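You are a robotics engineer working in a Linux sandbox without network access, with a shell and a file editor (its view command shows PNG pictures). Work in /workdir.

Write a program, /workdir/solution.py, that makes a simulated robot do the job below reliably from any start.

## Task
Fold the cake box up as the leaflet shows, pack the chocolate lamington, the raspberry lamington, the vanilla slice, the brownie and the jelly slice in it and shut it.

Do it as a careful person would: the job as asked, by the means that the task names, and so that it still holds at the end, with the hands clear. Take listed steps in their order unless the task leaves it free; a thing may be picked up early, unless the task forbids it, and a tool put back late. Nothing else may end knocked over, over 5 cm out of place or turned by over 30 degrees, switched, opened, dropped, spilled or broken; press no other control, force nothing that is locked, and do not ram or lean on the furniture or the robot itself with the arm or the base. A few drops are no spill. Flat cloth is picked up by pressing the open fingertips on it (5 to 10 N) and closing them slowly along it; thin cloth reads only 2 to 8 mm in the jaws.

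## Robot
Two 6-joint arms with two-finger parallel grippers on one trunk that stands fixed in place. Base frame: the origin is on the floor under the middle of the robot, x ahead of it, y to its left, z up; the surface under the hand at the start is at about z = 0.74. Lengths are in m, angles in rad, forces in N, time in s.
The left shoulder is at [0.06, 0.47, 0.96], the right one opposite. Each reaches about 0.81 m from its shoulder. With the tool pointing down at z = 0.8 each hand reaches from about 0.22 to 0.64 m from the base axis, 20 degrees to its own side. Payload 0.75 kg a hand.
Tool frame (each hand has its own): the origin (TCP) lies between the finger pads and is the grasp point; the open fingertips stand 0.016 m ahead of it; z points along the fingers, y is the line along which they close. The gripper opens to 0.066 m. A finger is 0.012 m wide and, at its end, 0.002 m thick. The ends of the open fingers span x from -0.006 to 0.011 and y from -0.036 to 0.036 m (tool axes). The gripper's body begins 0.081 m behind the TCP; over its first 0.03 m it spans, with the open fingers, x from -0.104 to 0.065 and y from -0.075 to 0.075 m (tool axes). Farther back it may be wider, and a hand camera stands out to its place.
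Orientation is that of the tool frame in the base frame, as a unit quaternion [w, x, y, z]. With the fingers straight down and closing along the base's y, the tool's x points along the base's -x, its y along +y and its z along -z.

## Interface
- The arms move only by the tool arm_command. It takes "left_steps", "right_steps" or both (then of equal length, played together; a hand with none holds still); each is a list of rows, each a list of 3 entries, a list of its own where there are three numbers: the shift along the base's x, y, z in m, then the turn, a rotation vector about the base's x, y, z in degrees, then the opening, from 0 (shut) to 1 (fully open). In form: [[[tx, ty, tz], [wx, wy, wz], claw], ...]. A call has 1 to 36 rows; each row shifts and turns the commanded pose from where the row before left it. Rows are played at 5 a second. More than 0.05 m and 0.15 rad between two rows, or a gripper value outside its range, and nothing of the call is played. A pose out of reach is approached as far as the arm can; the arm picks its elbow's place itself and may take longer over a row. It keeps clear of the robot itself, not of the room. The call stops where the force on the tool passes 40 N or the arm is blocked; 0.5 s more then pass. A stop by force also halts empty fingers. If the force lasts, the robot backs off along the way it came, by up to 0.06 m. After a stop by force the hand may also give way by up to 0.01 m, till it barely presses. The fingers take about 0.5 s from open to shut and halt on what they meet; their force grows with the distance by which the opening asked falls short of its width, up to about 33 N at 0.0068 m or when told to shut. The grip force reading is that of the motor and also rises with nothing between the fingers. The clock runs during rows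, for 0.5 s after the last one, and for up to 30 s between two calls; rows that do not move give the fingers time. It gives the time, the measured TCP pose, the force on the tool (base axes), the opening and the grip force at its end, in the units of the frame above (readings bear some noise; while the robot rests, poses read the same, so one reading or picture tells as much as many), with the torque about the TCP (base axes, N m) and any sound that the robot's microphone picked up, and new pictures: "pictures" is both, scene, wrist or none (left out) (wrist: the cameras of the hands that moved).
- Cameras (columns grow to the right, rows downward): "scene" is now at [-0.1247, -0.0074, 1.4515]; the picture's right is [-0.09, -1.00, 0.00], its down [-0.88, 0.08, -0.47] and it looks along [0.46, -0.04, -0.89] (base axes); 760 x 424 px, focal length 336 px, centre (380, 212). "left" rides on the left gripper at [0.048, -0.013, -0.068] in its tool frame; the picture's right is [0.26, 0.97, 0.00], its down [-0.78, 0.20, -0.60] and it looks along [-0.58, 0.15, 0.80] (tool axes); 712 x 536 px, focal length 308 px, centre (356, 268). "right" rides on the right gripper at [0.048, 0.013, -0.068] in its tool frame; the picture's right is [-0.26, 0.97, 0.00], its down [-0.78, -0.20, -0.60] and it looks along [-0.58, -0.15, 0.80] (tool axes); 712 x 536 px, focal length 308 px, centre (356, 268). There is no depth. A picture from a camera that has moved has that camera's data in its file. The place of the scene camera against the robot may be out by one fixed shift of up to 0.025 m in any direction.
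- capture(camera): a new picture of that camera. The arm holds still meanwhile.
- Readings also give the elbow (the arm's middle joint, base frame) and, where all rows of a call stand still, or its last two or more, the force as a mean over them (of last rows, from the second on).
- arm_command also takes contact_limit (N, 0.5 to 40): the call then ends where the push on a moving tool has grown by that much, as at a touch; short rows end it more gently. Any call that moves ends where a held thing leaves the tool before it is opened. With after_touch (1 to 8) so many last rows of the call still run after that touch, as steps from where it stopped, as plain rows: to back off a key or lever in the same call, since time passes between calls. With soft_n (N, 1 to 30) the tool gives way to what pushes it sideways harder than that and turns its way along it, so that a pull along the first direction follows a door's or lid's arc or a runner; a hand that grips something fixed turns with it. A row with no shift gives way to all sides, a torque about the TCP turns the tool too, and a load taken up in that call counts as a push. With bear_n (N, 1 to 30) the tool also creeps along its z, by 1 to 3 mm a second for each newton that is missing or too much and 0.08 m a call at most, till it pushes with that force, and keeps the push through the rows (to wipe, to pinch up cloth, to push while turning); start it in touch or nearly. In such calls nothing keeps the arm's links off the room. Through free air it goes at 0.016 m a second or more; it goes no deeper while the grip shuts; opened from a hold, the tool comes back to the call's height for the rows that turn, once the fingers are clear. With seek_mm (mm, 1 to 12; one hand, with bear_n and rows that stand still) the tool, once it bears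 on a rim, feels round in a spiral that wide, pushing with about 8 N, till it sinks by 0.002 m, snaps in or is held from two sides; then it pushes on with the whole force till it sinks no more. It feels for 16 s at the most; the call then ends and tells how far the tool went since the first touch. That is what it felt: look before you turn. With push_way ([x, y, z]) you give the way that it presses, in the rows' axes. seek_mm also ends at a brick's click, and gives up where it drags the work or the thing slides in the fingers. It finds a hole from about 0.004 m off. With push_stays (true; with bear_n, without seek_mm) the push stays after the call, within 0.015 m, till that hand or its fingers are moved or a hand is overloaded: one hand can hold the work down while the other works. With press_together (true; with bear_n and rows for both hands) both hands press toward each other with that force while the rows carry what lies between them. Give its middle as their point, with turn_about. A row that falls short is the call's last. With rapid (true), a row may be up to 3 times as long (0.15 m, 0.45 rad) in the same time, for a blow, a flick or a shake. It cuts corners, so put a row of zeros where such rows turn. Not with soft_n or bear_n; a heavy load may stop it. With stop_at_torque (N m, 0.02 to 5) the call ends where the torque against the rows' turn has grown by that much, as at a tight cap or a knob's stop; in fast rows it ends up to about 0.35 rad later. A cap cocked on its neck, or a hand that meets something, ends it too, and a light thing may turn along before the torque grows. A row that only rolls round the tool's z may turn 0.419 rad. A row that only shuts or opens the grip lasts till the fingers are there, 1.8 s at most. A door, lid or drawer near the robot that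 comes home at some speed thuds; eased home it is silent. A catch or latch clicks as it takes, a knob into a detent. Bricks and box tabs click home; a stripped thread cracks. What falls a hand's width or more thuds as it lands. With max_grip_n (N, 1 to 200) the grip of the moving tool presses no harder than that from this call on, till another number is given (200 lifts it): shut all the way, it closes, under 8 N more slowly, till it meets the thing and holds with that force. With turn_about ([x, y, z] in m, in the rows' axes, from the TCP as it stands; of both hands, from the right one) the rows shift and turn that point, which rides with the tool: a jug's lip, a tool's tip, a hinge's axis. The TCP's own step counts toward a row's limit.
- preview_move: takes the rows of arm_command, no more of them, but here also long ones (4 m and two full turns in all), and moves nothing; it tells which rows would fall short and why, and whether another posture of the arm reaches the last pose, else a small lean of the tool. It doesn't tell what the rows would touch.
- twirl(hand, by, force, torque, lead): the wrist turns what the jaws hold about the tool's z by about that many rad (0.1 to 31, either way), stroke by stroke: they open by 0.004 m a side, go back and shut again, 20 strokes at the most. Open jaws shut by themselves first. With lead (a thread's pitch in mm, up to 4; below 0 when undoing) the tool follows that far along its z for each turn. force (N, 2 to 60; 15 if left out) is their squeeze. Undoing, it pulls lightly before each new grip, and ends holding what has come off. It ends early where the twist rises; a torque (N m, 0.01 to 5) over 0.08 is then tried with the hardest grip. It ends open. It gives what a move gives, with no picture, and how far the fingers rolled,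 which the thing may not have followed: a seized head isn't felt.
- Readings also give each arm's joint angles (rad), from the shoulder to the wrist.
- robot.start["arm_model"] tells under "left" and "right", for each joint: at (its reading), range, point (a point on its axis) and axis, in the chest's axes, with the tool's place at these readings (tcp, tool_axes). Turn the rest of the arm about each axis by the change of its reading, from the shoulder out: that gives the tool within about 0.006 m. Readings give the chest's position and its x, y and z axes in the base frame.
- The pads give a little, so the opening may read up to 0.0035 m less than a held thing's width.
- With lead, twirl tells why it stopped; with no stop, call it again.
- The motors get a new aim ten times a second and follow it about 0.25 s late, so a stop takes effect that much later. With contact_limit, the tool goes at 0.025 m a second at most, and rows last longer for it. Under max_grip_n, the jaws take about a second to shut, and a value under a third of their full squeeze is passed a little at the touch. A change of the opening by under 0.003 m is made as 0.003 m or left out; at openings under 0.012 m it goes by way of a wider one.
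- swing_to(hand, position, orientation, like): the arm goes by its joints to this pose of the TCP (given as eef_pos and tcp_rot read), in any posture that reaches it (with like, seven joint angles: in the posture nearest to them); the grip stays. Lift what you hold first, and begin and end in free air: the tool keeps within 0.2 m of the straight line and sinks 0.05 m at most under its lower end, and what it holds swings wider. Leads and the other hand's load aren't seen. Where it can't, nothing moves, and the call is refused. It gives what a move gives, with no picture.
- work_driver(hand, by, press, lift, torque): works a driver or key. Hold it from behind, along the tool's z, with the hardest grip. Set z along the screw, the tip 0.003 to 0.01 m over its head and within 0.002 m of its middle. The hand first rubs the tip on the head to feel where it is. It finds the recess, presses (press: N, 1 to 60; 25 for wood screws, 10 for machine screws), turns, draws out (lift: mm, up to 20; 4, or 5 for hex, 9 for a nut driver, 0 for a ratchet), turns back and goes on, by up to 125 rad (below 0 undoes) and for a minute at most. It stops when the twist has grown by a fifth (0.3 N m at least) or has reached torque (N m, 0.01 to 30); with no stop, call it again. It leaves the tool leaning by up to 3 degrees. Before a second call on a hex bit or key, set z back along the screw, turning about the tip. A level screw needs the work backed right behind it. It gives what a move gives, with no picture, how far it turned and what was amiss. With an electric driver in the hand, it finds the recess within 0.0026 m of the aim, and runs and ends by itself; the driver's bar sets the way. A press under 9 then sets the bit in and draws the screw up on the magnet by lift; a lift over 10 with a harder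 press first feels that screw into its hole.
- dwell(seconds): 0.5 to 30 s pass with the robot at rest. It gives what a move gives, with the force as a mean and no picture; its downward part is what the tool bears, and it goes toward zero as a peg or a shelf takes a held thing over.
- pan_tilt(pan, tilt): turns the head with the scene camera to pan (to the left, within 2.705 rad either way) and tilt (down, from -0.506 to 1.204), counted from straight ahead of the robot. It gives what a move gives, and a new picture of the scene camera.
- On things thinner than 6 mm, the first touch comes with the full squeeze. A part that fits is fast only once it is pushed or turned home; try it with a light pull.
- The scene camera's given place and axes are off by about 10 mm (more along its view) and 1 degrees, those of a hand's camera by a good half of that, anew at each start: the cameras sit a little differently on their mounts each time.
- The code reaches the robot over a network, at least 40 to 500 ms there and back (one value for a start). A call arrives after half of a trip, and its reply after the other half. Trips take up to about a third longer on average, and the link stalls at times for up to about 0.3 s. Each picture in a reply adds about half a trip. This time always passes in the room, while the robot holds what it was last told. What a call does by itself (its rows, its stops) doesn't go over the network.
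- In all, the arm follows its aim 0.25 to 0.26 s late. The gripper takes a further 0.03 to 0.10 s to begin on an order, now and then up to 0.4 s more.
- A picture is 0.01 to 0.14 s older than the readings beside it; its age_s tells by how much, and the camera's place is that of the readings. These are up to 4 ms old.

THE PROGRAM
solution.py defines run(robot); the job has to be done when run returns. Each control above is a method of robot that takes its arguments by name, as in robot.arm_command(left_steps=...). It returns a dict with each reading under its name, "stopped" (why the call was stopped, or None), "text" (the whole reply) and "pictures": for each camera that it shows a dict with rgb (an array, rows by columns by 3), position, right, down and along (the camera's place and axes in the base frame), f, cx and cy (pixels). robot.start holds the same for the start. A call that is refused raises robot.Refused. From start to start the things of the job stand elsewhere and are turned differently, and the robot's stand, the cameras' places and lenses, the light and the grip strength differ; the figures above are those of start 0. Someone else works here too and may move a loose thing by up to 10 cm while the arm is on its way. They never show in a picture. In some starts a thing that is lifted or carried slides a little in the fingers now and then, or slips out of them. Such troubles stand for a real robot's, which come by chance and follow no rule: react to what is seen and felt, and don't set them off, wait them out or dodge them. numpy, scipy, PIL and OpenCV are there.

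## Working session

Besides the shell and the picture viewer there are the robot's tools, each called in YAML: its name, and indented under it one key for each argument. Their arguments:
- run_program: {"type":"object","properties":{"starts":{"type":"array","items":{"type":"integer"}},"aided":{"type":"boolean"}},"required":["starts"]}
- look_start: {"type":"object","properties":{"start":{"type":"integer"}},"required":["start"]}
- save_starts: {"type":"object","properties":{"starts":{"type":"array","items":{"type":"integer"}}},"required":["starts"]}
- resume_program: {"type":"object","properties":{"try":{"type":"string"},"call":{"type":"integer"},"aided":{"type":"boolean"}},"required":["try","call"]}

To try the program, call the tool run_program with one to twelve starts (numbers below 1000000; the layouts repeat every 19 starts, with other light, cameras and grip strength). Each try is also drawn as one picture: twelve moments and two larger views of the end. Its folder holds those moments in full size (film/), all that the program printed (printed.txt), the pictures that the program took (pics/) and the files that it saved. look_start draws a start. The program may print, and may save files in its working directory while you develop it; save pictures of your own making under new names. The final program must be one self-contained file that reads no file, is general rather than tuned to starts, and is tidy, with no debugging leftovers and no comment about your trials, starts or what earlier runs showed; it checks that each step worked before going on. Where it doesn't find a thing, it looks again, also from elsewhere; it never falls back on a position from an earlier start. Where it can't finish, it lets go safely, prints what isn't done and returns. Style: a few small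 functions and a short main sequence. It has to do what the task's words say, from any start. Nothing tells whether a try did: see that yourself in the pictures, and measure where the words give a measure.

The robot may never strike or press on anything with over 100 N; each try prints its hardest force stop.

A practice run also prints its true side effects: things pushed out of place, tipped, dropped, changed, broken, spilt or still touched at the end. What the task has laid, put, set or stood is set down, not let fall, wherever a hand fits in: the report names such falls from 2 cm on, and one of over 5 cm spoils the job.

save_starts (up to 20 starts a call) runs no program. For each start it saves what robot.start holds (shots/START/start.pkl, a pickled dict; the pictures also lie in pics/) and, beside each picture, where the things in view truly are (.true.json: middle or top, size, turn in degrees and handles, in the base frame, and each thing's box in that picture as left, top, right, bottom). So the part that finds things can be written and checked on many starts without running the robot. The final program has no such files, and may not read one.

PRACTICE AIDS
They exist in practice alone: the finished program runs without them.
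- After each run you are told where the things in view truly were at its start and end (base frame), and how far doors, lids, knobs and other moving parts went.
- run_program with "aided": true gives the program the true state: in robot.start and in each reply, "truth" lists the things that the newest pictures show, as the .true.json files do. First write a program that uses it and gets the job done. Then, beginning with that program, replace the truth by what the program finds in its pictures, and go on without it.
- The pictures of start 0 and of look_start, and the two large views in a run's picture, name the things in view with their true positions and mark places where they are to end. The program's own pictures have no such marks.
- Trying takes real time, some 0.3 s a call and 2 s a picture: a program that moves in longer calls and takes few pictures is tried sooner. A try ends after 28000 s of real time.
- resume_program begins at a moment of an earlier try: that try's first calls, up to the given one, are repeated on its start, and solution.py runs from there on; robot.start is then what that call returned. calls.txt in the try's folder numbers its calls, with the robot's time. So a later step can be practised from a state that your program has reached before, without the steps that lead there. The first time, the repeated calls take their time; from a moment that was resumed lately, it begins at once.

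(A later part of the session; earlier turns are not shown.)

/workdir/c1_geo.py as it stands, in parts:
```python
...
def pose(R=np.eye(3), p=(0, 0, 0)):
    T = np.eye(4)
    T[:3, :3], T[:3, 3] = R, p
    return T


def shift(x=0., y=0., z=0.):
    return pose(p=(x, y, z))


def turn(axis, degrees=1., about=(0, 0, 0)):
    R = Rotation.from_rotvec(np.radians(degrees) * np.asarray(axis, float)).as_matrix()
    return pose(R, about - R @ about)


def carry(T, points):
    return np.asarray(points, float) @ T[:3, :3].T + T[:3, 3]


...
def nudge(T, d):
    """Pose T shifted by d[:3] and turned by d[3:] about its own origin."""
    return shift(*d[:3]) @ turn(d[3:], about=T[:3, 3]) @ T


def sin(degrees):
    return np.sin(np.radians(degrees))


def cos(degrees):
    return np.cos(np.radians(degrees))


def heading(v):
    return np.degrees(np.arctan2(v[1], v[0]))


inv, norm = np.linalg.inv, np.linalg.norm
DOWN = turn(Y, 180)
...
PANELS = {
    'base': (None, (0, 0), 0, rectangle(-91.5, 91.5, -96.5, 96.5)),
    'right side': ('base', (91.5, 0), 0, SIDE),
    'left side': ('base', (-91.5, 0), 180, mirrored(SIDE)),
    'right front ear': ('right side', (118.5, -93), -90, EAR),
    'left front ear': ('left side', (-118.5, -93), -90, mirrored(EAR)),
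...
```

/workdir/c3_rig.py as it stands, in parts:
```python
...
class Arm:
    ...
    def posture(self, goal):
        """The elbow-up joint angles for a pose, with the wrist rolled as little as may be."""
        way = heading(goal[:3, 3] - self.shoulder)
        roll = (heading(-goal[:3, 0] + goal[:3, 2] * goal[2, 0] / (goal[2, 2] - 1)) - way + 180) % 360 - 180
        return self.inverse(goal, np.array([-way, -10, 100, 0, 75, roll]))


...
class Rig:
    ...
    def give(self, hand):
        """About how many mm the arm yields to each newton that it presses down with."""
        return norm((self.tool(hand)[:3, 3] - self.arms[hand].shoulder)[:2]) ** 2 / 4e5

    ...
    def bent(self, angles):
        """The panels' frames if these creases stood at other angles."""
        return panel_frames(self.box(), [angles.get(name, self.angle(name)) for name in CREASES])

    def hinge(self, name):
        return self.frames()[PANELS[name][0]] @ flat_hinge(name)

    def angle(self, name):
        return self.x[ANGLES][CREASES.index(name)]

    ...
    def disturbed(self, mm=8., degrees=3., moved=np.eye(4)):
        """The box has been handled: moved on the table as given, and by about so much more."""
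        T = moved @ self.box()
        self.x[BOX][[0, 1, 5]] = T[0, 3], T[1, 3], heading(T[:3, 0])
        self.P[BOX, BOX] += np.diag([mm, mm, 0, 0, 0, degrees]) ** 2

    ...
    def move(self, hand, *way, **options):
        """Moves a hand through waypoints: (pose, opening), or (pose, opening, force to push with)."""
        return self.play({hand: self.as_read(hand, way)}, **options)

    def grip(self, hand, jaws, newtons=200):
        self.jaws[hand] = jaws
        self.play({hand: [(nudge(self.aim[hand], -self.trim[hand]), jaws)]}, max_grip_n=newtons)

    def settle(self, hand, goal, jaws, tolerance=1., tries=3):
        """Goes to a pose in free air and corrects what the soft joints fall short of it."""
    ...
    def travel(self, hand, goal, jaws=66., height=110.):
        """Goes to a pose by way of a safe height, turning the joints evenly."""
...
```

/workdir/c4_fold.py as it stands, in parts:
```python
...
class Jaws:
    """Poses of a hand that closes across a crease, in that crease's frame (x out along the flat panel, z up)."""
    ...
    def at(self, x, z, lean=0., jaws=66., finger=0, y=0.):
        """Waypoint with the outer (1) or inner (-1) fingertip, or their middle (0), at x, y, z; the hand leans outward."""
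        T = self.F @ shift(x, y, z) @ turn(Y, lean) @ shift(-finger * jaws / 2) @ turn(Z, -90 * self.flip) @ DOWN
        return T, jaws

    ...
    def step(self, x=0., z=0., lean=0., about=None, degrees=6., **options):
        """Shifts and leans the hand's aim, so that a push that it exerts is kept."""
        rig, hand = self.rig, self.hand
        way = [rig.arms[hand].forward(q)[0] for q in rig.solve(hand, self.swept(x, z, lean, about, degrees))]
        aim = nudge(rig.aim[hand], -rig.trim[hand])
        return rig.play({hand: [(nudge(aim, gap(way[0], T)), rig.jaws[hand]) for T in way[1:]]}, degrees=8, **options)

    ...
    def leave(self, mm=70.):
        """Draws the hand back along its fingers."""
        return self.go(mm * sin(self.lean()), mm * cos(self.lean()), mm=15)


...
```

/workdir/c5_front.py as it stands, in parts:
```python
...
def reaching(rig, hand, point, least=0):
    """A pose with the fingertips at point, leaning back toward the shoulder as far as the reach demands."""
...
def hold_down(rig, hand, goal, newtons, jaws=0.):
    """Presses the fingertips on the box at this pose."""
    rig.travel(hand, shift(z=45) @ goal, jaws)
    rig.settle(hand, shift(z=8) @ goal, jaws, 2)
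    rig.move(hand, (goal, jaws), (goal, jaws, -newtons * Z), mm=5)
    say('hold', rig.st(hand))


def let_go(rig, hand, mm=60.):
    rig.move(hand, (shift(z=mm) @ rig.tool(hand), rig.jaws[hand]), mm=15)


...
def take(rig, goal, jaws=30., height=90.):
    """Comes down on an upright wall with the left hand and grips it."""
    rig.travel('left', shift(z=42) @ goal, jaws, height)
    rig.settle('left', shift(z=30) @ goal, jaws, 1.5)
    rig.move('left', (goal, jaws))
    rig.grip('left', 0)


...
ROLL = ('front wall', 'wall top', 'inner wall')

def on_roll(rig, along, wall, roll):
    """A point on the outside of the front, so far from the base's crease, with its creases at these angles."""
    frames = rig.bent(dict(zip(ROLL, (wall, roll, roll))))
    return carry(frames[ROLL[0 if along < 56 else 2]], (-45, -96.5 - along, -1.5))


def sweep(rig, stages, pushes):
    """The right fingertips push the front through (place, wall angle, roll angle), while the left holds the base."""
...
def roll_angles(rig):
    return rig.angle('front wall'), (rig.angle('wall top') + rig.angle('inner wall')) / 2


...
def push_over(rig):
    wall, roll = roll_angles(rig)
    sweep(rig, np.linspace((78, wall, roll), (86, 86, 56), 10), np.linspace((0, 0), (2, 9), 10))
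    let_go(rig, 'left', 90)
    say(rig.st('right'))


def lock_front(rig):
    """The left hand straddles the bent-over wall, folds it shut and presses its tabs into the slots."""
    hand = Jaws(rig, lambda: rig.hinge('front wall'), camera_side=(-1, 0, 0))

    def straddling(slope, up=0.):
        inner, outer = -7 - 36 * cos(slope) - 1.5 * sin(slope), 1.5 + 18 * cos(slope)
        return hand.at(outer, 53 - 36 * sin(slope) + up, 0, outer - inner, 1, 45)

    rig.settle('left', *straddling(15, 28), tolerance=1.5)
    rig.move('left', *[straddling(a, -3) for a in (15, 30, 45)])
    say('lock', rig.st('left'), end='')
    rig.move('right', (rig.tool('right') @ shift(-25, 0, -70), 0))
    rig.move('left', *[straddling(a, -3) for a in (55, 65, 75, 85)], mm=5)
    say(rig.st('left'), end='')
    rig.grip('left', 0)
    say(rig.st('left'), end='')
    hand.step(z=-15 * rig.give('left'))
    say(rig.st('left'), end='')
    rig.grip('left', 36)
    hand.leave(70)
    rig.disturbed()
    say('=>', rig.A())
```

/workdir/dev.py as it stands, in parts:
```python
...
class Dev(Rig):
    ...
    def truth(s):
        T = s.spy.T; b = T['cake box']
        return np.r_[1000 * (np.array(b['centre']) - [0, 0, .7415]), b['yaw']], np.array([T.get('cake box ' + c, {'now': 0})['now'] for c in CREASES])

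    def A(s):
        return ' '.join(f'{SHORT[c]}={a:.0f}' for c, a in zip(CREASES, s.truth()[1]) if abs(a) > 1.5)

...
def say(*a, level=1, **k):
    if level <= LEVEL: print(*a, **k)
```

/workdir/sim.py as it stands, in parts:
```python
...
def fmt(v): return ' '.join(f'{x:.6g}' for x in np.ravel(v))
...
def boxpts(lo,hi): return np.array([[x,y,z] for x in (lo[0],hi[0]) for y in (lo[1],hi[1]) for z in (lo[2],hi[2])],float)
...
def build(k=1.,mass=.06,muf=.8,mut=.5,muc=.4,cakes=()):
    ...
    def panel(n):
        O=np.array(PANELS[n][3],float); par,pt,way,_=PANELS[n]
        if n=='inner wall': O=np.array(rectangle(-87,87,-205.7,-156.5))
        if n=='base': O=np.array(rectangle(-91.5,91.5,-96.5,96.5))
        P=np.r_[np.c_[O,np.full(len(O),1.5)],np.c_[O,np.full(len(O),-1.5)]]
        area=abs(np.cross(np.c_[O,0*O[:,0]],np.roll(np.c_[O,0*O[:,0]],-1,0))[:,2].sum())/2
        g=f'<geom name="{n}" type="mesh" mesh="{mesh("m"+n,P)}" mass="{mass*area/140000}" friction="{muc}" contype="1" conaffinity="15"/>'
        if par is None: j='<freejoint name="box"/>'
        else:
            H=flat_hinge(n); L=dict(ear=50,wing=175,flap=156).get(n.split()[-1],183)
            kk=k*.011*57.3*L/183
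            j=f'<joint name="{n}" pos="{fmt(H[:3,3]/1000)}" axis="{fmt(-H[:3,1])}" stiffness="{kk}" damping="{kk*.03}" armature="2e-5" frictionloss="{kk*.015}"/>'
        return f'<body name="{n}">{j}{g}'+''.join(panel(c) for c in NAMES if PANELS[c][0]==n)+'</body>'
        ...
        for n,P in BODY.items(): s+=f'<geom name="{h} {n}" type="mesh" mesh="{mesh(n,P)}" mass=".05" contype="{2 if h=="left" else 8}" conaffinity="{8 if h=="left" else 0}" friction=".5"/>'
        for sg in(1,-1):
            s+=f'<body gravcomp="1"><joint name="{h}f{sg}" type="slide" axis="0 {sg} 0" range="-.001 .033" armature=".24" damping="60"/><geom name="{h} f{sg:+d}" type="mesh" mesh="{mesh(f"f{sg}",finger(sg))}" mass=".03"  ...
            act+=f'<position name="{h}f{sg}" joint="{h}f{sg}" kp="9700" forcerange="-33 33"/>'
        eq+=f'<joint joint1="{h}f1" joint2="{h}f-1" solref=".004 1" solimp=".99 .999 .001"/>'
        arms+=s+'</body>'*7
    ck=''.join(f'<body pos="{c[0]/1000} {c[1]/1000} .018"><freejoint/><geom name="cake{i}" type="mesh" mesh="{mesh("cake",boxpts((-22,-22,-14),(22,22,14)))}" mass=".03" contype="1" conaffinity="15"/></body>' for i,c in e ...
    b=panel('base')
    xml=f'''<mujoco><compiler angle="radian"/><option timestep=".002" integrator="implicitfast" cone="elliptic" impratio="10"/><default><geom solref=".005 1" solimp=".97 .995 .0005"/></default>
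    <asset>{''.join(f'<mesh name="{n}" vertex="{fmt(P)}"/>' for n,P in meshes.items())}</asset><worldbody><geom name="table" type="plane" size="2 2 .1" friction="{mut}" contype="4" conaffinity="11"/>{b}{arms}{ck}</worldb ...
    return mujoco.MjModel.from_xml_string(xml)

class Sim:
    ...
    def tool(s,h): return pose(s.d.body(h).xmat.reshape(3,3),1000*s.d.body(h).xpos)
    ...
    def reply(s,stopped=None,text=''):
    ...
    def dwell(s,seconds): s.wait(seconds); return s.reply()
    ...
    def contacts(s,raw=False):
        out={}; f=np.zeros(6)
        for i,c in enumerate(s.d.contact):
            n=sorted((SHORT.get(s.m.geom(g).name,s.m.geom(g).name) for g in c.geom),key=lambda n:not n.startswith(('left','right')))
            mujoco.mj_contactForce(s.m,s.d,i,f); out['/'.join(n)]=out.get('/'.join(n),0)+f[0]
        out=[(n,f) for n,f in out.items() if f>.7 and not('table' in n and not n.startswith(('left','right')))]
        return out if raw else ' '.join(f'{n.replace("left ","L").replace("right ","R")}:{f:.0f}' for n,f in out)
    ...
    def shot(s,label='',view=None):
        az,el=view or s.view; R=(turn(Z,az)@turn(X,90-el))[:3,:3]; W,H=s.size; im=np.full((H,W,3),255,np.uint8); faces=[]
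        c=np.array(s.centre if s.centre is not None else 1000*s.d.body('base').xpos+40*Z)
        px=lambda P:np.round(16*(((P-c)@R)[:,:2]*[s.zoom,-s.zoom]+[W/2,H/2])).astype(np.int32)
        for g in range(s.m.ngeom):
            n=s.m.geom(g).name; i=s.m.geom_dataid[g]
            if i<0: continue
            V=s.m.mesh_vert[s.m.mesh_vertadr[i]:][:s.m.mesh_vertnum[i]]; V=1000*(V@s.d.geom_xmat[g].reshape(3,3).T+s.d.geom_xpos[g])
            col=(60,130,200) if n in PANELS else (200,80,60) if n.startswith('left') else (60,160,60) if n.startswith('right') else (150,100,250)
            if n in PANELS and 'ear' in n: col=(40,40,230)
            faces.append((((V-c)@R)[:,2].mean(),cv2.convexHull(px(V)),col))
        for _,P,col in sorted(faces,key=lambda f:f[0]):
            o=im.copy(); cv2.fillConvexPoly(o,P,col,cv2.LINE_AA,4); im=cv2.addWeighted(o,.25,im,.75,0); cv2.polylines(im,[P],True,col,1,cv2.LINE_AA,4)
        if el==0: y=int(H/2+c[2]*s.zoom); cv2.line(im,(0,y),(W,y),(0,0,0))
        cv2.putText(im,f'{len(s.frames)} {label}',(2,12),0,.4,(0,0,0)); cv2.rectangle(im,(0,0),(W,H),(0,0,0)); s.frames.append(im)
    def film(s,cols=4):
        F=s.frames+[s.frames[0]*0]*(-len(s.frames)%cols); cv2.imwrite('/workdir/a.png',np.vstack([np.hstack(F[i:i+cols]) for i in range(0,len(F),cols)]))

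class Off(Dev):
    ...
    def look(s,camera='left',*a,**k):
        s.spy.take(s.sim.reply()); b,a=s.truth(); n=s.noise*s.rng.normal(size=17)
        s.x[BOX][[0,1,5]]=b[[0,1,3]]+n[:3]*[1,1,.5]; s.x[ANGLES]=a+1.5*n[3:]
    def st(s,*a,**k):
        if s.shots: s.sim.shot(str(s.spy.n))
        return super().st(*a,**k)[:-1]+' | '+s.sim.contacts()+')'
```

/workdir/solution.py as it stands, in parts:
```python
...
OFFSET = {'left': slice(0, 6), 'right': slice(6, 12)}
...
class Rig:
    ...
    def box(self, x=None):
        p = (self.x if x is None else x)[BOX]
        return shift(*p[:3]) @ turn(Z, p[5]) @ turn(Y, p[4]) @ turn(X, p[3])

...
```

View /workdir/a.png

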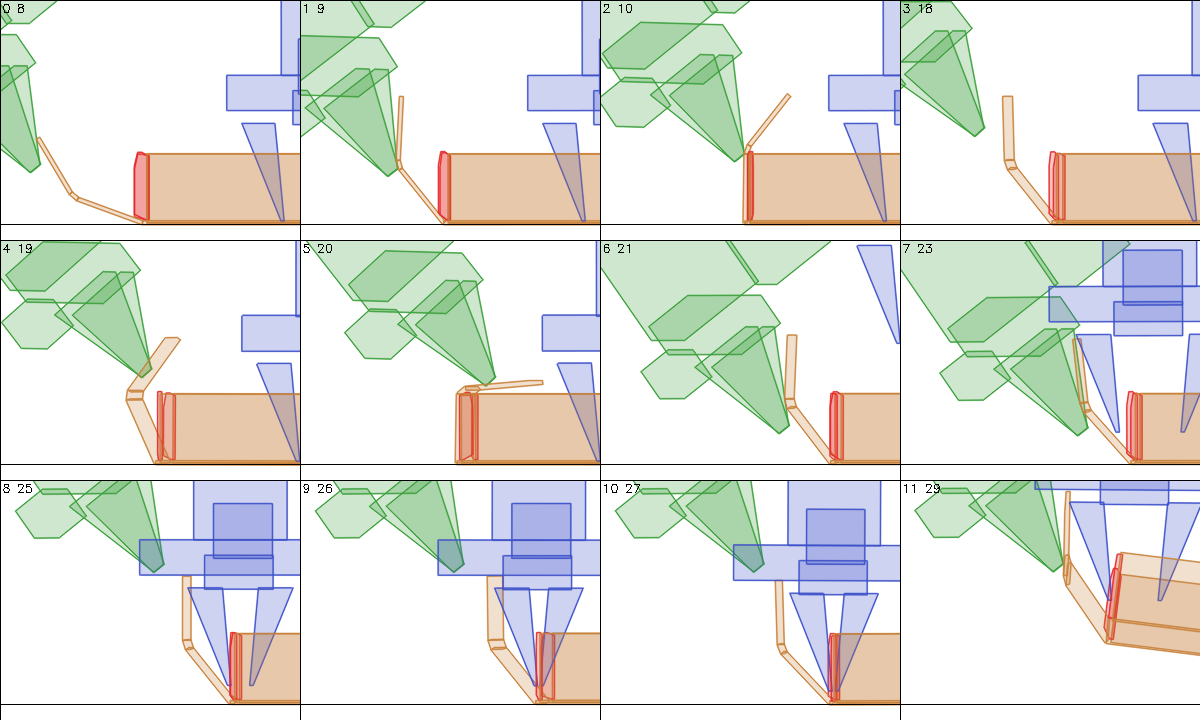

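```bash
cd /workdir; sed -i 's/np.linspace((78, wall, roll), (86, 86, 56), 10), np.linspace((0, 0), (2, 9), 10)/np.linspace((90, wall, roll), (100, 83, 63), 10), np.linspace((0, 0), (0, 11), 10)/' c5_front.py
cat > s2.py <<'EOF'
exec(open('sim.py').read())
sim=Sim((380,255,0),dict(RS=86,LS=88,RFE=85,LFE=85,FW=51,WT=19,IW=18)); rig=Off(sim)
sim.view=(90,0); rig.shots=True; sim.centre=(400,165,80); sim.zoom=1.3
push_over(rig); rig.look()
lock_front(rig); rig.st('left')
print(sim.d.time, sim.peak); sim.film()
EOF
python3 s2.py
```

```text
hold  [8](-1,46,3 w66 g0 F-0,1,28 b0,-0,-0 y0 RS=86 LS=88 RFE=85 LFE=86 FW=51 WT=19 IW=18 | Lf+1/base:10 Lf-1/base:16)
 [9](-40,-97,75 w0 g14 F-7,-18,8 b0,-0,-0 y-0 RS=86 LS=87 RFE=87 LFE=88 FW=71 WT=36 IW=32 | Lf+1/base:13 Lf-1/base:17 Rf-1/IW:5) [10](-38,-61,46 w0 g14 F-10,-26,18 b0,0,-0 y-0 RS=88 LS=89 RFE=92 LFE=89 FW=90 WT=71 IW=50 | Lf+1/base:14 Lf-1/base:15 RFE/WT:1 Rf+1/IW:11) [11](-35,-77,25 w0 g14 F2,0,12 b47,-72,5 y-24 RS=86 LS=87 RFE=85 LFE=85 FW=41 WT=57 IW=48 BW=-3 LID=-2 | Rcam/IW:9 Rf+1/IW:4)
lock  [16](60,-37,40 w47 g5 F-8,11,10 b58,9,17 y-4 RS=86 LS=83 RFE=85 LFE=83 FW=52 WT=43 IW=37 BW=-3 LID=-2 | Rf+1/LS:4 Rf+1/LFE:5 Rf-1/LFE:4 Rrail/IW:4 Rf-1/IW:3 Lcam/Rd405:5 Lf-1/Rrail:10) [18](61,-89,52 w15 g0 F-17,12,21 b46,-49,20 y-10 RS=86 LS=87 RFE=85 LFE=86 FW=55 WT=37 IW=31 LID=2 RW=2 | Rrail/IW:3 Rcam/IW:4 Rf-1/IW:7 Lrail/Rrail:15 Lcam/Rf-1:4) [19](61,-89,52 w0 g14 F-16,12,21 b46,-49,20 y-10 RS=86 LS=87 RFE=85 LFE=86 FW=55 WT=37 IW=31 LID=2 RW=2 | Rrail/IW:3 Rcam/IW:3 Rf-1/IW:6 Lrail/Rrail:16 Lcam/Rf-1:4) [20](62,-94,48 w0 g14 F-17,12,26 b48,-53,18 y-10 RS=86 LS=87 RFE=85 LFE=86 FW=55 WT=38 IW=32 LID=2 RW=2 | Rrail/IW:3 Rcam/IW:3 Rf-1/IW:6 Lrail/Rrail:15 Lcam/Rf-1:7)=> RS=86 LS=88 RFE=85 LFE=86 FW=52 WT=35 IW=29
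46.70000000001111 {'right cam/IW': 48, 'left rail/right d405': 12, 'right rail/IW': 15, 'left cam/right d405': 26, 'left rail/right rail': 15, 'left cam/right f-1': 7}
```

View /workdir/a.png

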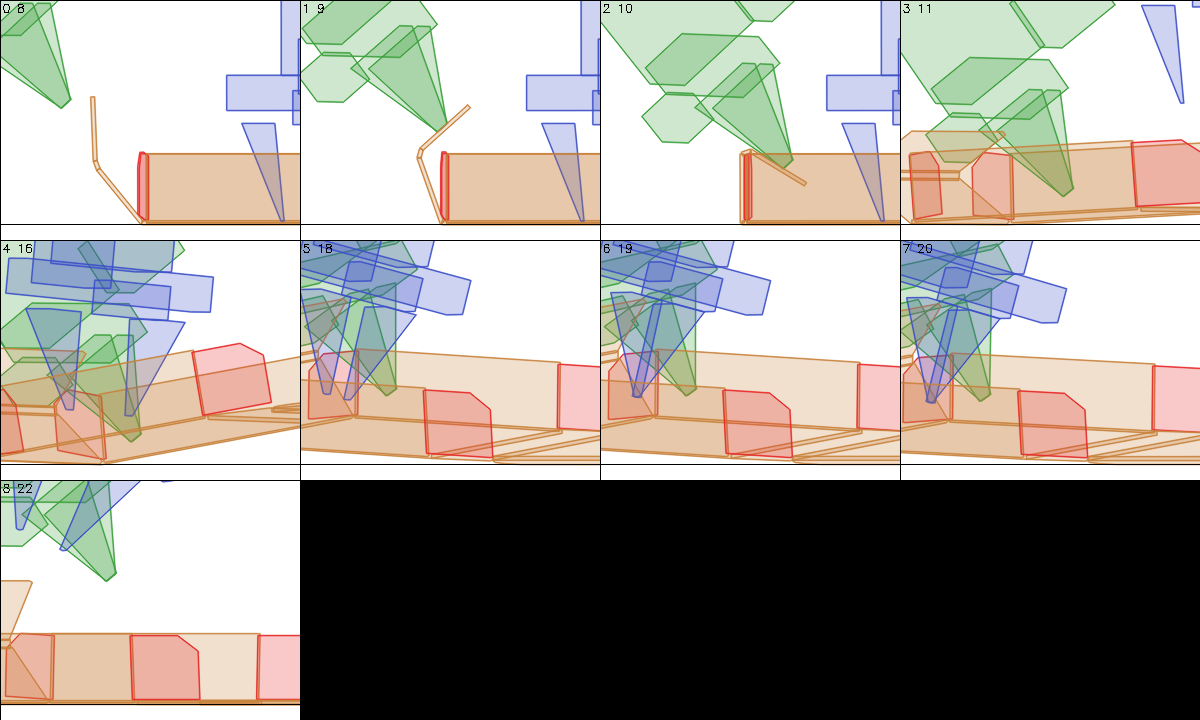

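```bash
cd /workdir; sed -i 's/(100, 83, 63), 10), np.linspace((0, 0), (0, 11), 10)/(100, 81, 52), 10), np.linspace((0, 0), (0, 8), 10)/' c5_front.py
python3 - <<'EOF'
s=open('c5_front.py').read()
s=s.replace('''        inner, outer = -7 - 36 * cos(slope) - 1.5 * sin(slope), 1.5 + 18 * cos(slope)
        return hand.at(outer, 53 - 36 * sin(slope) + up, 0, outer - inner, 1, 45)
''','''        inner, outer, lean = -7 - 34 * cos(slope) - 1.5 * sin(slope), 1.5 + 18 * cos(slope) ** 2, 14 * cos(slope)
        return *hand.at(inner, 54 - 34 * sin(slope) + up, lean, min(66, (outer - inner) / cos(lean)), -1, -45), -8 * Z * (up == 0)
''')
s=s.replace('''    rig.settle('left', *straddling(15, 28), tolerance=1.5)
    rig.move('left', *[straddling(a, -3) for a in (15, 30, 45)])
''','''    rig.settle('left', *straddling(5, 32)[:2], tolerance=1.5)
    rig.move('left', straddling(5, 2), *[straddling(a) for a in (10, 20, 30)])
''').replace("[straddling(a, -3) for a in (55, 65, 75, 85)]","[straddling(a) for a in range(40, 91, 10)]").replace("-1, -45)","-1, 45)")
open('c5_front.py','w').write(s)
EOF
python3 s2.py
```

```text
hold  [8](-1,46,3 w66 g0 F-0,1,28 b0,-0,-0 y0 RS=86 LS=88 RFE=85 LFE=86 FW=51 WT=19 IW=18 | Lf+1/base:10 Lf-1/base:16)
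 [9](-40,-103,78 w0 g14 F-7,-18,7 b0,-0,-0 y-0 RS=86 LS=87 RFE=87 LFE=88 FW=68 WT=32 IW=29 | Lf+1/base:13 Lf-1/base:17 Rf-1/IW:4) [10](-38,-64,60 w0 g14 F-12,-29,15 b0,0,-0 y-0 RS=87 LS=88 RFE=93 LFE=91 FW=91 WT=55 IW=41 | Lf+1/base:10 Lf-1/base:15 RFE/WT:1 LFE/FW:1 Rf+1/IW:7 Rf-1/IW:4) [11](-47,-70,37 w0 g14 F-0,-1,5 b47,-53,-0 y-24 RS=86 LS=88 RFE=85 LFE=86 FW=52 WT=31 IW=27 | Rrail/IW:1 Rf+1/IW:1)
lock  [16](52,-60,23 w53 g4 F-1,8,16 b24,-12,12 y-3 RS=86 LS=86 RFE=85 LFE=85 FW=52 WT=42 IW=37 BW=-3 LID=-2 | Rf+1/LFE:4 Lf-1/IW:12 Rrail/IW:4 Rcam/IW:13 Rf+1/IW:12) [18](24,-148,14 w10 g0 F7,-10,5 b-29,-81,-0 y12 RS=86 LS=88 RFE=85 LFE=86 FW=52 WT=28 IW=24 | Llink2/Rd405:11 Lpalm/Rrail:3) [19](27,-141,15 w0 g14 F0,-5,7 b-29,-81,-0 y12 RS=86 LS=88 RFE=85 LFE=86 FW=52 WT=28 IW=24 | ) [20](38,-109,3 w0 g14 F-0,1,6 b-29,-81,-0 y12 RS=86 LS=88 RFE=85 LFE=86 FW=52 WT=28 IW=24 | Lf-1/base:1)=> RS=86 LS=88 RFE=85 LFE=86 FW=52 WT=28 IW=24
45.3000000000094 {'right cam/IW': 16, 'right rail/IW': 9, 'left cam/right d405': 27, 'left rail/IW': 3, 'left link2/right d405': 18, 'left palm/right rail': 8}
```

View /workdir/a.png

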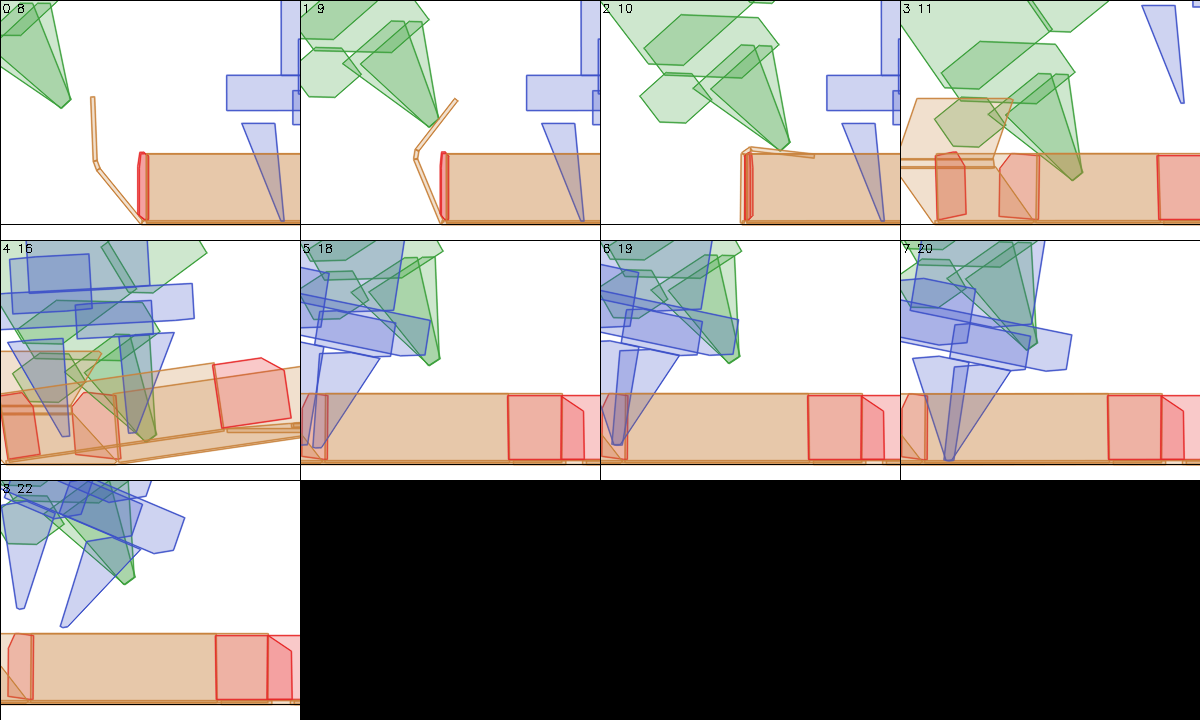

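```bash
cd /workdir; cat > s3.py <<'EOF'
exec(open('sim.py').read())
sim=Sim((380,255,0),dict(RS=86,LS=88,RFE=85,LFE=85,FW=51,WT=19,IW=18)); rig=Off(sim)
wall, roll = roll_angles(rig)
sweep(rig, np.linspace((90, wall, roll), (100, 81, 52), 10), np.linspace((0, 0), (0, 8), 10))
w=sim.wait
def wait(t):
    for _ in range(int(round(t/.04))):
        w(.04); n=round(sim.d.time/.04)
        if n%4==0: rig.spy.take(sim.reply()); print(sim.tool('left')[:3,3],sim.tool('right')[:3,3],rig.truth()[0],rig.A()[-18:],sim.contacts())
sim.wait=wait
let_go(rig,'left',90)
EOF
python3 s3.py | tail -n +3
```

```text
[375.5 303.3   3.1] [344.2 191.5  60.4] [382.2 256.3  -0.2   0.5]  FW=83 WT=57 IW=45 Lf-1/base:2 Rf+1/IW:5 Rf-1/IW:5
[371.9 305.2  10.1] [349.2 189.9  59.6] [386.  256.8  -0.4   1.3]  FW=72 WT=58 IW=48 Rf+1/IW:4 Rf-1/IW:4
[372.1 305.1  20.7] [352.5 188.9  59. ] [388.8 255.4  -0.5   1.9]  FW=67 WT=61 IW=53 RFE/IW:2 LFE/IW:1 Rf+1/IW:4 Rf-1/IW:6
[371.8 305.2  31. ] [351.8 189.4  58.3] [388.4 251.1  -0.3   2.1]  FW=61 WT=58 IW=53 Rf-1/IW:8
[373.  304.6  41.7] [348.6 189.5  56.2] [385.3 243.3   0.3   1.2]  FW=51 WT=50 IW=46 Rf-1/IW:7
[374.9 303.6  52.9] [346.  187.8  51. ] [389.9 237.5   0.5  -1.5]  FW=46 WT=40 IW=36 Rf-1/IW:6
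[376.8 302.6  64. ] [342.5 186.8  47.2] [413.9 213.5   0.1 -15.2]  FW=50 WT=37 IW=33 Rcam/IW:1 Rf-1/IW:4
[378.8 301.6  75.1] [339.1 185.9  43. ] [426.3 199.7   0.  -23.9]  FW=53 WT=31 IW=27 Rcam/IW:1
[380.7 300.6  86.2] [334.6 185.2  37.5] [427.5 201.2  -0.1 -24.4]  FW=53 WT=31 IW=27 Rrail/IW:2
[381.5 300.2  93.1] [334.1 185.3  37.4] [427.2 201.4  -0.  -24.4]  FW=52 WT=31 IW=27 Rrail/IW:2
[380.6 300.6  93.3] [333.7 185.5  37.3] [427.  201.4  -0.  -24.4]  FW=52 WT=31 IW=27 Rrail/IW:2 Rf+1/IW:1
[380.3 300.8  93.3] [333.5 185.5  37.3] [426.9 201.5  -0.  -24.4]  FW=52 WT=31 IW=27 Rrail/IW:2 Rf+1/IW:1
[380.3 300.8  93.3] [333.6 185.4  37.2] [426.9 201.5  -0.  -24.3]  FW=52 WT=31 IW=27 Rrail/IW:1
[380.3 300.8  93.4] [333.5 185.4  37.1] [426.9 201.6  -0.  -24.2]  FW=52 WT=31 IW=27 Rrail/IW:1 Rf+1/IW:1
```

```bash
cd /workdir; sed -i 's/impratio="10"/impratio="20" noslip_iterations="5"/' sim.py; time python3 s2.py
```

```text
hold  [8](-0,46,3 w66 g0 F-0,1,28 b0,-0,-0 y0 RS=86 LS=87 RFE=85 LFE=86 FW=51 WT=19 IW=18 | Lf+1/base:9 Lf-1/base:15)
 [9](-40,-102,79 w0 g14 F-7,-18,7 b0,-0,-0 y0 RS=86 LS=87 RFE=87 LFE=88 FW=68 WT=32 IW=29 | Lf+1/base:8 Lf-1/base:14 Rf-1/IW:4) [10](-37,-65,60 w0 g14 F-12,-31,16 b2,0,-0 y1 RS=87 LS=88 RFE=93 LFE=92 FW=91 WT=55 IW=41 | Lf+1/base:12 Lf-1/base:15 RFE/FW:1 RFE/WT:1 LFE/FW:2 Rf+1/IW:7 Rf-1/IW:4) [11](-46,-70,37 w0 g14 F-0,-1,5 b48,-53,-0 y-24 RS=86 LS=88 RFE=85 LFE=86 FW=53 WT=31 IW=27 | Rrail/IW:1)
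lock  [16](50,-61,21 w52 g4 F0,7,15 b26,-12,10 y-4 RS=86 LS=85 RFE=86 LFE=87 FW=50 WT=42 IW=36 BW=-3 LID=-2 | Rf+1/LFE:5 Lf-1/IW:13 Rrail/IW:5 Rcam/IW:12 Rf+1/IW:13) [18](23,-149,13 w10 g0 F13,-13,4 b-7,-70,-0 y7 RS=86 LS=87 RFE=85 LFE=86 FW=51 WT=28 IW=24 | Llink2/Rd405:12 Lpalm/Rrail:3) [19](23,-150,13 w0 g14 F13,-13,4 b-7,-70,-0 y7 RS=86 LS=87 RFE=85 LFE=86 FW=51 WT=28 IW=24 | Llink2/Rd405:12 Lpalm/Rrail:3) [20](26,-152,13 w0 g14 F-5,-5,15 b-7,-70,-0 y7 RS=86 LS=87 RFE=85 LFE=86 FW=51 WT=28 IW=24 | Llink2/Rd405:13 Lpalm/Rrail:1)=> RS=86 LS=87 RFE=85 LFE=86 FW=51 WT=29 IW=24
45.70000000000989 {'right cam/IW': 17, 'right rail/IW': 6, 'left cam/right d405': 32, 'left cam/right rail': 15, 'left rail/IW': 3, 'left link2/right d405': 14, 'left palm/right rail': 6}
real	0m6.526s
user	0m6.579s
sys	0m0.078s
```

View /workdir/a.png

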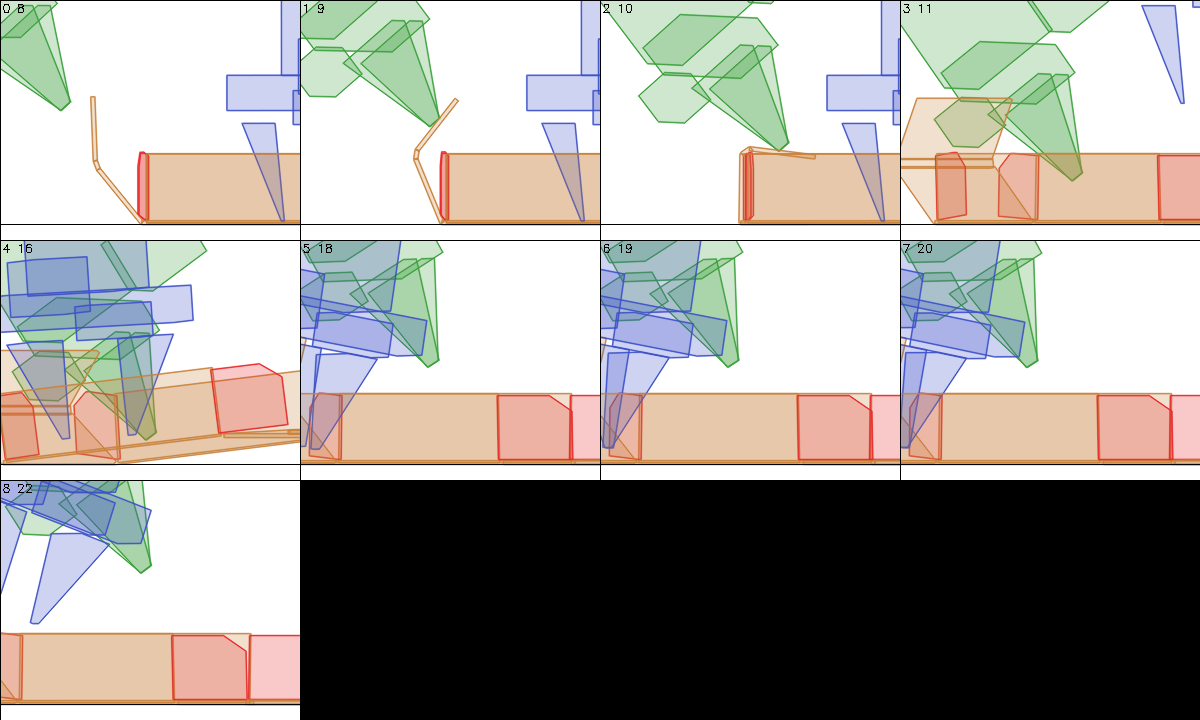

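```bash
cd /workdir; cat > s3.py <<'EOF'
exec(open('sim.py').read())
sim=Sim((380,255,0),dict(RS=86,LS=88,RFE=85,LFE=85,FW=51,WT=19,IW=18)); rig=Off(sim)
wall, roll = roll_angles(rig)
sweep(rig, np.linspace((90, wall, roll), (100, 81, 52), 10), np.linspace((0, 0), (0, 8), 10))
f=np.zeros(6)
for k in range(4):
    mujoco.mj_step(sim.m,sim.d); out=[]
    for i,c in enumerate(sim.d.contact):
        mujoco.mj_contactForce(sim.m,sim.d,i,f); n=[sim.m.geom(g).name for g in c.geom]
        if 'base' in n or 'inner wall' in n: out.append(f'{n[0][:9]}/{n[1][:9]} {1000*c.dist:.2f} {f[0]:.1f},{norm(f[1:3]):.1f}')
    print(out)
EOF
python3 s3.py | tail -n +3
```

```text
['table/base -0.25 17.8,1.6', 'table/base -0.14 17.2,0.9', 'base/left f+1 -0.06 2.3,0.1', 'base/left f+1 -0.06 2.3,0.2', 'base/left f+1 -0.06 2.8,0.2', 'base/left f+1 -0.06 2.8,0.2', 'base/left f-1 -0.09 4.2,0.2', 'base/left f-1 -0.09 4.2,0.2', 'base/left f-1 -0.09 4.7,0.2', 'base/left f-1 -0.09 4.7,0.2', 'inner wal/right f+1 -0.24 7.0,3.3', 'inner wal/right f-1 -0.19 4.4,2.9']
['table/base -0.25 15.9,3.9', 'table/base -0.14 20.3,2.9', 'table/base -0.16 1.4,0.7', 'base/left f+1 -0.06 3.4,0.2', 'base/left f+1 -0.06 3.4,0.2', 'base/left f+1 -0.06 2.5,0.2', 'base/left f+1 -0.06 2.5,0.2', 'base/left f-1 -0.08 4.2,0.2', 'base/left f-1 -0.08 4.2,0.2', 'base/left f-1 -0.08 3.3,0.2', 'base/left f-1 -0.08 3.2,0.2', 'inner wal/right f+1 -0.25 6.7,5.3', 'inner wal/right f-1 -0.19 4.1,3.2']
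['table/base -0.26 16.0,2.4', 'table/base -0.14 13.8,0.6', 'base/left f+1 -0.06 4.2,0.2', 'base/left f+1 -0.06 4.2,0.2', 'base/left f-1 -0.08 6.4,0.3', 'base/left f-1 -0.08 6.8,0.4', 'inner wal/right f+1 -0.24 7.1,3.3', 'inner wal/right f-1 -0.18 4.5,3.0']
```

```bash
cd /workdir; python3 - <<'EOF'
s=open('sim.py').read()
s=s.replace('''        if par is None: j=''','''        if len(O)==4 and n!='lid flap': g=f'<geom name="{n}" type="box" pos="{fmt(P.mean(0)/1000)}" size="{fmt(np.ptp(P,axis=0)/2000)}" mass="{mass*area/140000}" friction="{muc}" contype="1" conaffinity="15"/>'
        if par is None: j=''')
s=s.replace('''            if i<0: continue
            V=s.m.mesh_vert[s.m.mesh_vertadr[i]:][:s.m.mesh_vertnum[i]];''','''            if i<0 and n not in PANELS: continue
            V=boxpts(-s.m.geom_size[g],s.m.geom_size[g]) if i<0 else s.m.mesh_vert[s.m.mesh_vertadr[i]:][:s.m.mesh_vertnum[i]];''')
s=s.replace(' noslip_iterations="5"',' noslip_iterations="3"')
open('sim.py','w').write(s)
EOF
python3 s2.py
```

```text
hold  [8](-0,46,3 w66 g0 F-0,1,28 b0,-0,-0 y0 RS=86 LS=87 RFE=85 LFE=86 FW=51 WT=19 IW=18 | Lf+1/base:8 Lf-1/base:20)
 [9](-42,-101,80 w0 g14 F-9,-21,7 b1,-0,-0 y0 RS=86 LS=87 RFE=87 LFE=87 FW=68 WT=32 IW=29 | Lf+1/base:9 Lf-1/base:18 Rf-1/IW:4) [10](-42,-64,59 w0 g14 F-14,-36,16 b1,-0,-0 y0 RS=87 LS=88 RFE=94 LFE=92 FW=91 WT=56 IW=42 | Lf+1/base:9 Lf-1/base:16 FW/RFE:1 WT/RFE:2 FW/LFE:3 WT/LFE:2 Rf+1/IW:8 Rf-1/IW:3) [11](-42,-64,59 w0 g14 F-14,-35,16 b1,-0,-0 y0 RS=87 LS=88 RFE=94 LFE=92 FW=91 WT=56 IW=42 | WT/RFE:1 FW/LFE:3 WT/LFE:2 Rf+1/IW:8 Rf-1/IW:3)
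lock  [16](44,-77,25 w54 g1 F10,-4,3 b-0,-1,-0 y-1 RS=88 LS=89 RFE=89 LFE=89 FW=85 WT=69 IW=53 | FW/RFE:2 IW/RFE:5 Lf+1/IW:3 Rf+1/IW:6 Lpalm/Rrail:2) [18](29,-95,23 w21 g33 F7,-5,8 b-10,13,-0 y-2 RS=84 LS=88 RFE=85 LFE=87 FW=66 WT=32 IW=26 | FW/RFE:12 Lf+1/RFE:12 Lf-1/FW:14 Lf-1/WT:14 Lcam/IW:22 Lf+1/IW:27) [19](29,-95,23 w21 g33 F6,-4,8 b-12,12,-0 y-1 RS=84 LS=88 RFE=85 LFE=87 FW=66 WT=32 IW=26 | FW/RFE:12 Lf+1/RFE:12 Lf-1/FW:15 Lf-1/WT:17 Lcam/IW:22 Lf+1/IW:24) [20](30,-96,23 w21 g33 F-2,3,18 b-12,11,1 y-1 RS=83 LS=88 RFE=85 LFE=88 FW=66 WT=32 IW=26 | FW/RFE:15 Lf+1/RFE:16 Lf-1/FW:12 Lf-1/WT:13 Lcam/IW:21 Lf+1/IW:24)=> RS=85 LS=88 RFE=85 LFE=86 FW=54 WT=36 IW=24
45.3000000000094 {'left cam/right rail': 12, 'left palm/right rail': 10, 'left link2/right d405': 18, 'left cam/IW': 22}
```

```bash
cd /workdir; cat > s3.py <<'EOF'
exec(open('sim.py').read())
import itertools
sim=Sim((380,255,0)); m,d=sim.m,sim.d
G={h:[g for g in range(m.ngeom) if m.geom(g).name.startswith(h) and m.geom(g).name not in PANELS] for h in OFFSET}
def clear(L,R):
    for h,T in(('left',L),('right',R)): d.qpos[sim.q[h]]=np.radians(sim.arm[h].posture(T))
    mujoco.mj_kinematics(m,d)
    return min((round(1000*mujoco.mj_geomDistance(m,d,a,b,.2,None)),m.geom(a).name,m.geom(b).name) for a in G['left'] for b in G['right'])
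res=[]
for xr,lean,roll,xl,ll,side,flip in itertools.product((-60,60),(40,52),(0,90,-90),(1,),(0,12),(0,15),(0,180)):
    xl=-xr; B=shift(380,255); p=carry(B,(xr,-62,55)); R=shift(*p)@turn(Z,heading(p-sim.arm['right'].shoulder))@turn(Y,-lean)@turn(Z,roll)@DOWN
    c=min(clear(B@shift(xl,-85,z)@turn(Y,side*np.sign(xl))@turn(X,ll)@turn(Z,flip)@DOWN,R) for z in(80,45))
    res.append((c,xr,lean,roll,ll,side,flip))
for r in sorted(res,reverse=True)[:14]: print(r)
for r in res:
    if r[1]==-60 and r[3]==0 and r[6]==0: print(' ',r)
EOF
python3 s3.py
```

```text
((200, 'left cam', 'right cam'), -60, 52, 90, 12, 15, 180)
((200, 'left cam', 'right cam'), -60, 52, 90, 12, 15, 0)
((200, 'left cam', 'right cam'), -60, 52, 90, 12, 0, 180)
((200, 'left cam', 'right cam'), -60, 52, 90, 12, 0, 0)
((200, 'left cam', 'right cam'), -60, 52, 90, 0, 15, 180)
((200, 'left cam', 'right cam'), -60, 52, 90, 0, 15, 0)
((200, 'left cam', 'right cam'), -60, 52, 90, 0, 0, 180)
((200, 'left cam', 'right cam'), -60, 52, 90, 0, 0, 0)
((200, 'left cam', 'right cam'), -60, 52, -90, 12, 15, 180)
((200, 'left cam', 'right cam'), -60, 52, -90, 12, 15, 0)
((200, 'left cam', 'right cam'), -60, 52, -90, 12, 0, 180)
((200, 'left cam', 'right cam'), -60, 52, -90, 12, 0, 0)
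((200, 'left cam', 'right cam'), -60, 52, -90, 0, 15, 180)
((200, 'left cam', 'right cam'), -60, 52, -90, 0, 15, 0)
  ((8, 'left cam', 'right d405'), -60, 40, 0, 0, 0, 0)
  ((20, 'left cam', 'right d405'), -60, 40, 0, 0, 15, 0)
  ((3, 'left cam', 'right d405'), -60, 40, 0, 12, 0, 0)
  ((0, 'left cam', 'right rail'), -60, 40, 0, 12, 15, 0)
  ((14, 'left cam', 'right d405'), -60, 52, 0, 0, 0, 0)
  ((20, 'left cam', 'right d405'), -60, 52, 0, 0, 15, 0)
  ((3, 'left cam', 'right d405'), -60, 52, 0, 12, 0, 0)
  ((0, 'left palm', 'right rail'), -60, 52, 0, 12, 15, 0)
```

```bash
cd /workdir; python3 - <<'EOF'
s=open('c5_front.py').read()
a=s.index('def on_roll')
s=s[:a]+'''def on_roll(rig, x, along, wall, roll):
    """A point on the outside of the front, so far from the base's crease, with its creases at these angles."""
    frames = rig.bent(dict(zip(ROLL, (wall, roll, roll))))
    return carry(frames[ROLL[0 if along < 56 else 2]], (x, -96.5 - along, -1.5))


def roll_angles(rig):
    return rig.angle('front wall'), (rig.angle('wall top') + rig.angle('inner wall')) / 2


def sweep(rig, stages, push):
    """The right fingertips push the front through (place, wall angle, roll angle), while the left holds the base."""
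    points, ahead = [on_roll(rig, -15, *stage) for stage in stages], rig.box()[:3, 1]
    R = reaching(rig, 'right', points[-1], least=32)[:3, :3]
    rig.travel('right', pose(R, points[0] - 45 * ahead + 25 * Z), 0, 90)
    rig.settle('right', pose(R, points[0] - 22 * ahead + 5 * Z), 0, 2)
    hold_down(rig, 'left', rig.box() @ shift(0, 50, 3) @ DOWN, 20, 66)
    way = [(pose(R, p), 0, u * (rig.box()[:3, :3] @ push)) for p, u in zip(points, np.linspace(0, 1, len(points)))]
    rig.move('right', *way)
    say(rig.st('right'), end='')
    rig.now.update(rig.robot.dwell(seconds=30))
    rig.move('right', *[(nudge(T, np.r_[6 * Z - 6 * ahead, 0, 0, 0]), 0) for T, _, _ in way[-3::-2]])
    let_go(rig, 'left', 90)
    rig.travel('right', shift(-30, -120, 130) @ way[0][0], 0)
    rig.disturbed()
    say('=>', rig.A())


def raise_front(rig):
    wall, roll = roll_angles(rig)
    sweep(rig, np.r_[[(70, wall, roll)], np.linspace((52, wall + 15, roll), (40, 92, roll), 7)], (0, 7, 0))


def crease_roll(rig):
    wall, roll = roll_angles(rig)
    sweep(rig, np.linspace((88, wall, roll), (100, 88, 66), 11), (0, -1, -11))


def lock_front(rig):
    """One left fingertip rolls the inner wall down while the other backs the front wall; then they squeeze it home."""
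    hand = Jaws(rig, lambda: rig.hinge('front wall'), camera_side=(-1, 0, 0))

    def rolling(wall, roll, up=0., push=0.):
        x, _, z = carry(inv(hand.F), on_roll(rig, 0, 98, wall, roll))
        slope = max(0, wall + 2 * roll - 180)
        lean = 14 * cos(slope)
        jaws = 66 if wall < 80 else min(66, (1.5 + 12 * cos(slope) ** 2 - x) / cos(lean))
        return *hand.at(x, z + up, lean, jaws, -1), push * (-Z + (.4 - slope / 90) * rig.box()[:3, 1])

    start = roll_angles(rig)
    rig.travel('left', *rolling(*start, 40)[:2])
    rig.look('left')
    rig.settle('left', *rolling(*start, 12)[:2], tolerance=1.5)
    rig.move('left', *[rolling(*a, 0, 8 * u) for a, u in zip(np.linspace(start, (90, 50), 7), np.linspace(0, 1, 7))], mm=6)
    say('lock', rig.st('left'), end='')
    rig.move('left', *[rolling(90, a, 0, 8) for a in range(55, 71, 5)], mm=5)
    say(rig.st('left'), end='')
    rig.move('left', *[rolling(90, a, 0, 8) for a in range(75, 91, 5)], mm=5)
    say(rig.st('left'), end='')
    rig.grip('left', 0)
    say(rig.st('left'), end='')
    hand.step(z=-12 * rig.give('left'))
    say(rig.st('left'), end='')
    rig.grip('left', 36)
    hand.leave(70)
    rig.disturbed()
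    say('=>', rig.A())
'''
open('c5_front.py','w').write(s)
EOF
sed -i 's/^push_over(rig)/crease_roll(rig)/' s2.py; python3 s2.py
```

```text
hold  [8](-1,51,3 w66 g0 F-0,1,28 b0,-0,-0 y0 RS=86 LS=87 RFE=85 LFE=86 FW=51 WT=19 IW=18 | Lf+1/base:8 Lf-1/base:20)
 [9](-7,-58,48 w0 g15 F-12,-27,24 b3,-0,-0 y1 RS=88 LS=88 RFE=94 LFE=93 FW=91 WT=69 IW=47 | Lf+1/base:10 Lf-1/base:14 WT/RFE:1 FW/LFE:1 WT/LFE:2 Rf+1/IW:9 Rf-1/IW:5)=> RS=86 LS=88 RFE=86 LFE=87 FW=57 WT=39 IW=27
lock  [17](-0,-77,45 w58 g0 F-1,-2,11 b1,8,-0 y0 RS=86 LS=88 RFE=89 LFE=89 FW=85 WT=61 IW=45 | Lf+1/IW:5) [18](2,-74,28 w40 g3 F8,-6,4 b2,6,-0 y0 RS=89 LS=89 RFE=89 LFE=89 FW=86 WT=73 IW=60 | FW/RFE:1 IW/RFE:2 FW/LFE:1 IW/LFE:4 Lf+1/IW:9)  CLICK
 [19](-12,-109,15 w10 g0 F9,-8,-4 b-9,-16,0 y-0 RS=90 LS=90 RFE=89 LFE=89 FW=90 WT=90 IW=90 | WT/RFE:1) [20](-12,-110,15 w9 g33 F8,-7,-4 b-10,-16,0 y-0 RS=90 LS=90 RFE=89 LFE=89 FW=90 WT=90 IW=91 | FW/RFE:1 WT/RFE:1 IW/RFE:13 FW/LFE:1 WT/LFE:1 IW/LFE:13 Lf-1/FW:33 Lf+1/IW:33) [21](-11,-111,15 w9 g33 F3,-2,4 b-9,-18,-0 y0 RS=90 LS=90 RFE=90 LFE=90 FW=90 WT=90 IW=91 | FW/RFE:1 IW/RFE:14 FW/LFE:1 WT/LFE:1 IW/LFE:14 Lf-1/FW:33 Lf+1/IW:35)=> RS=90 LS=90 RFE=90 LFE=90 FW=90 WT=90 IW=90
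84.49999999998447 {}
```

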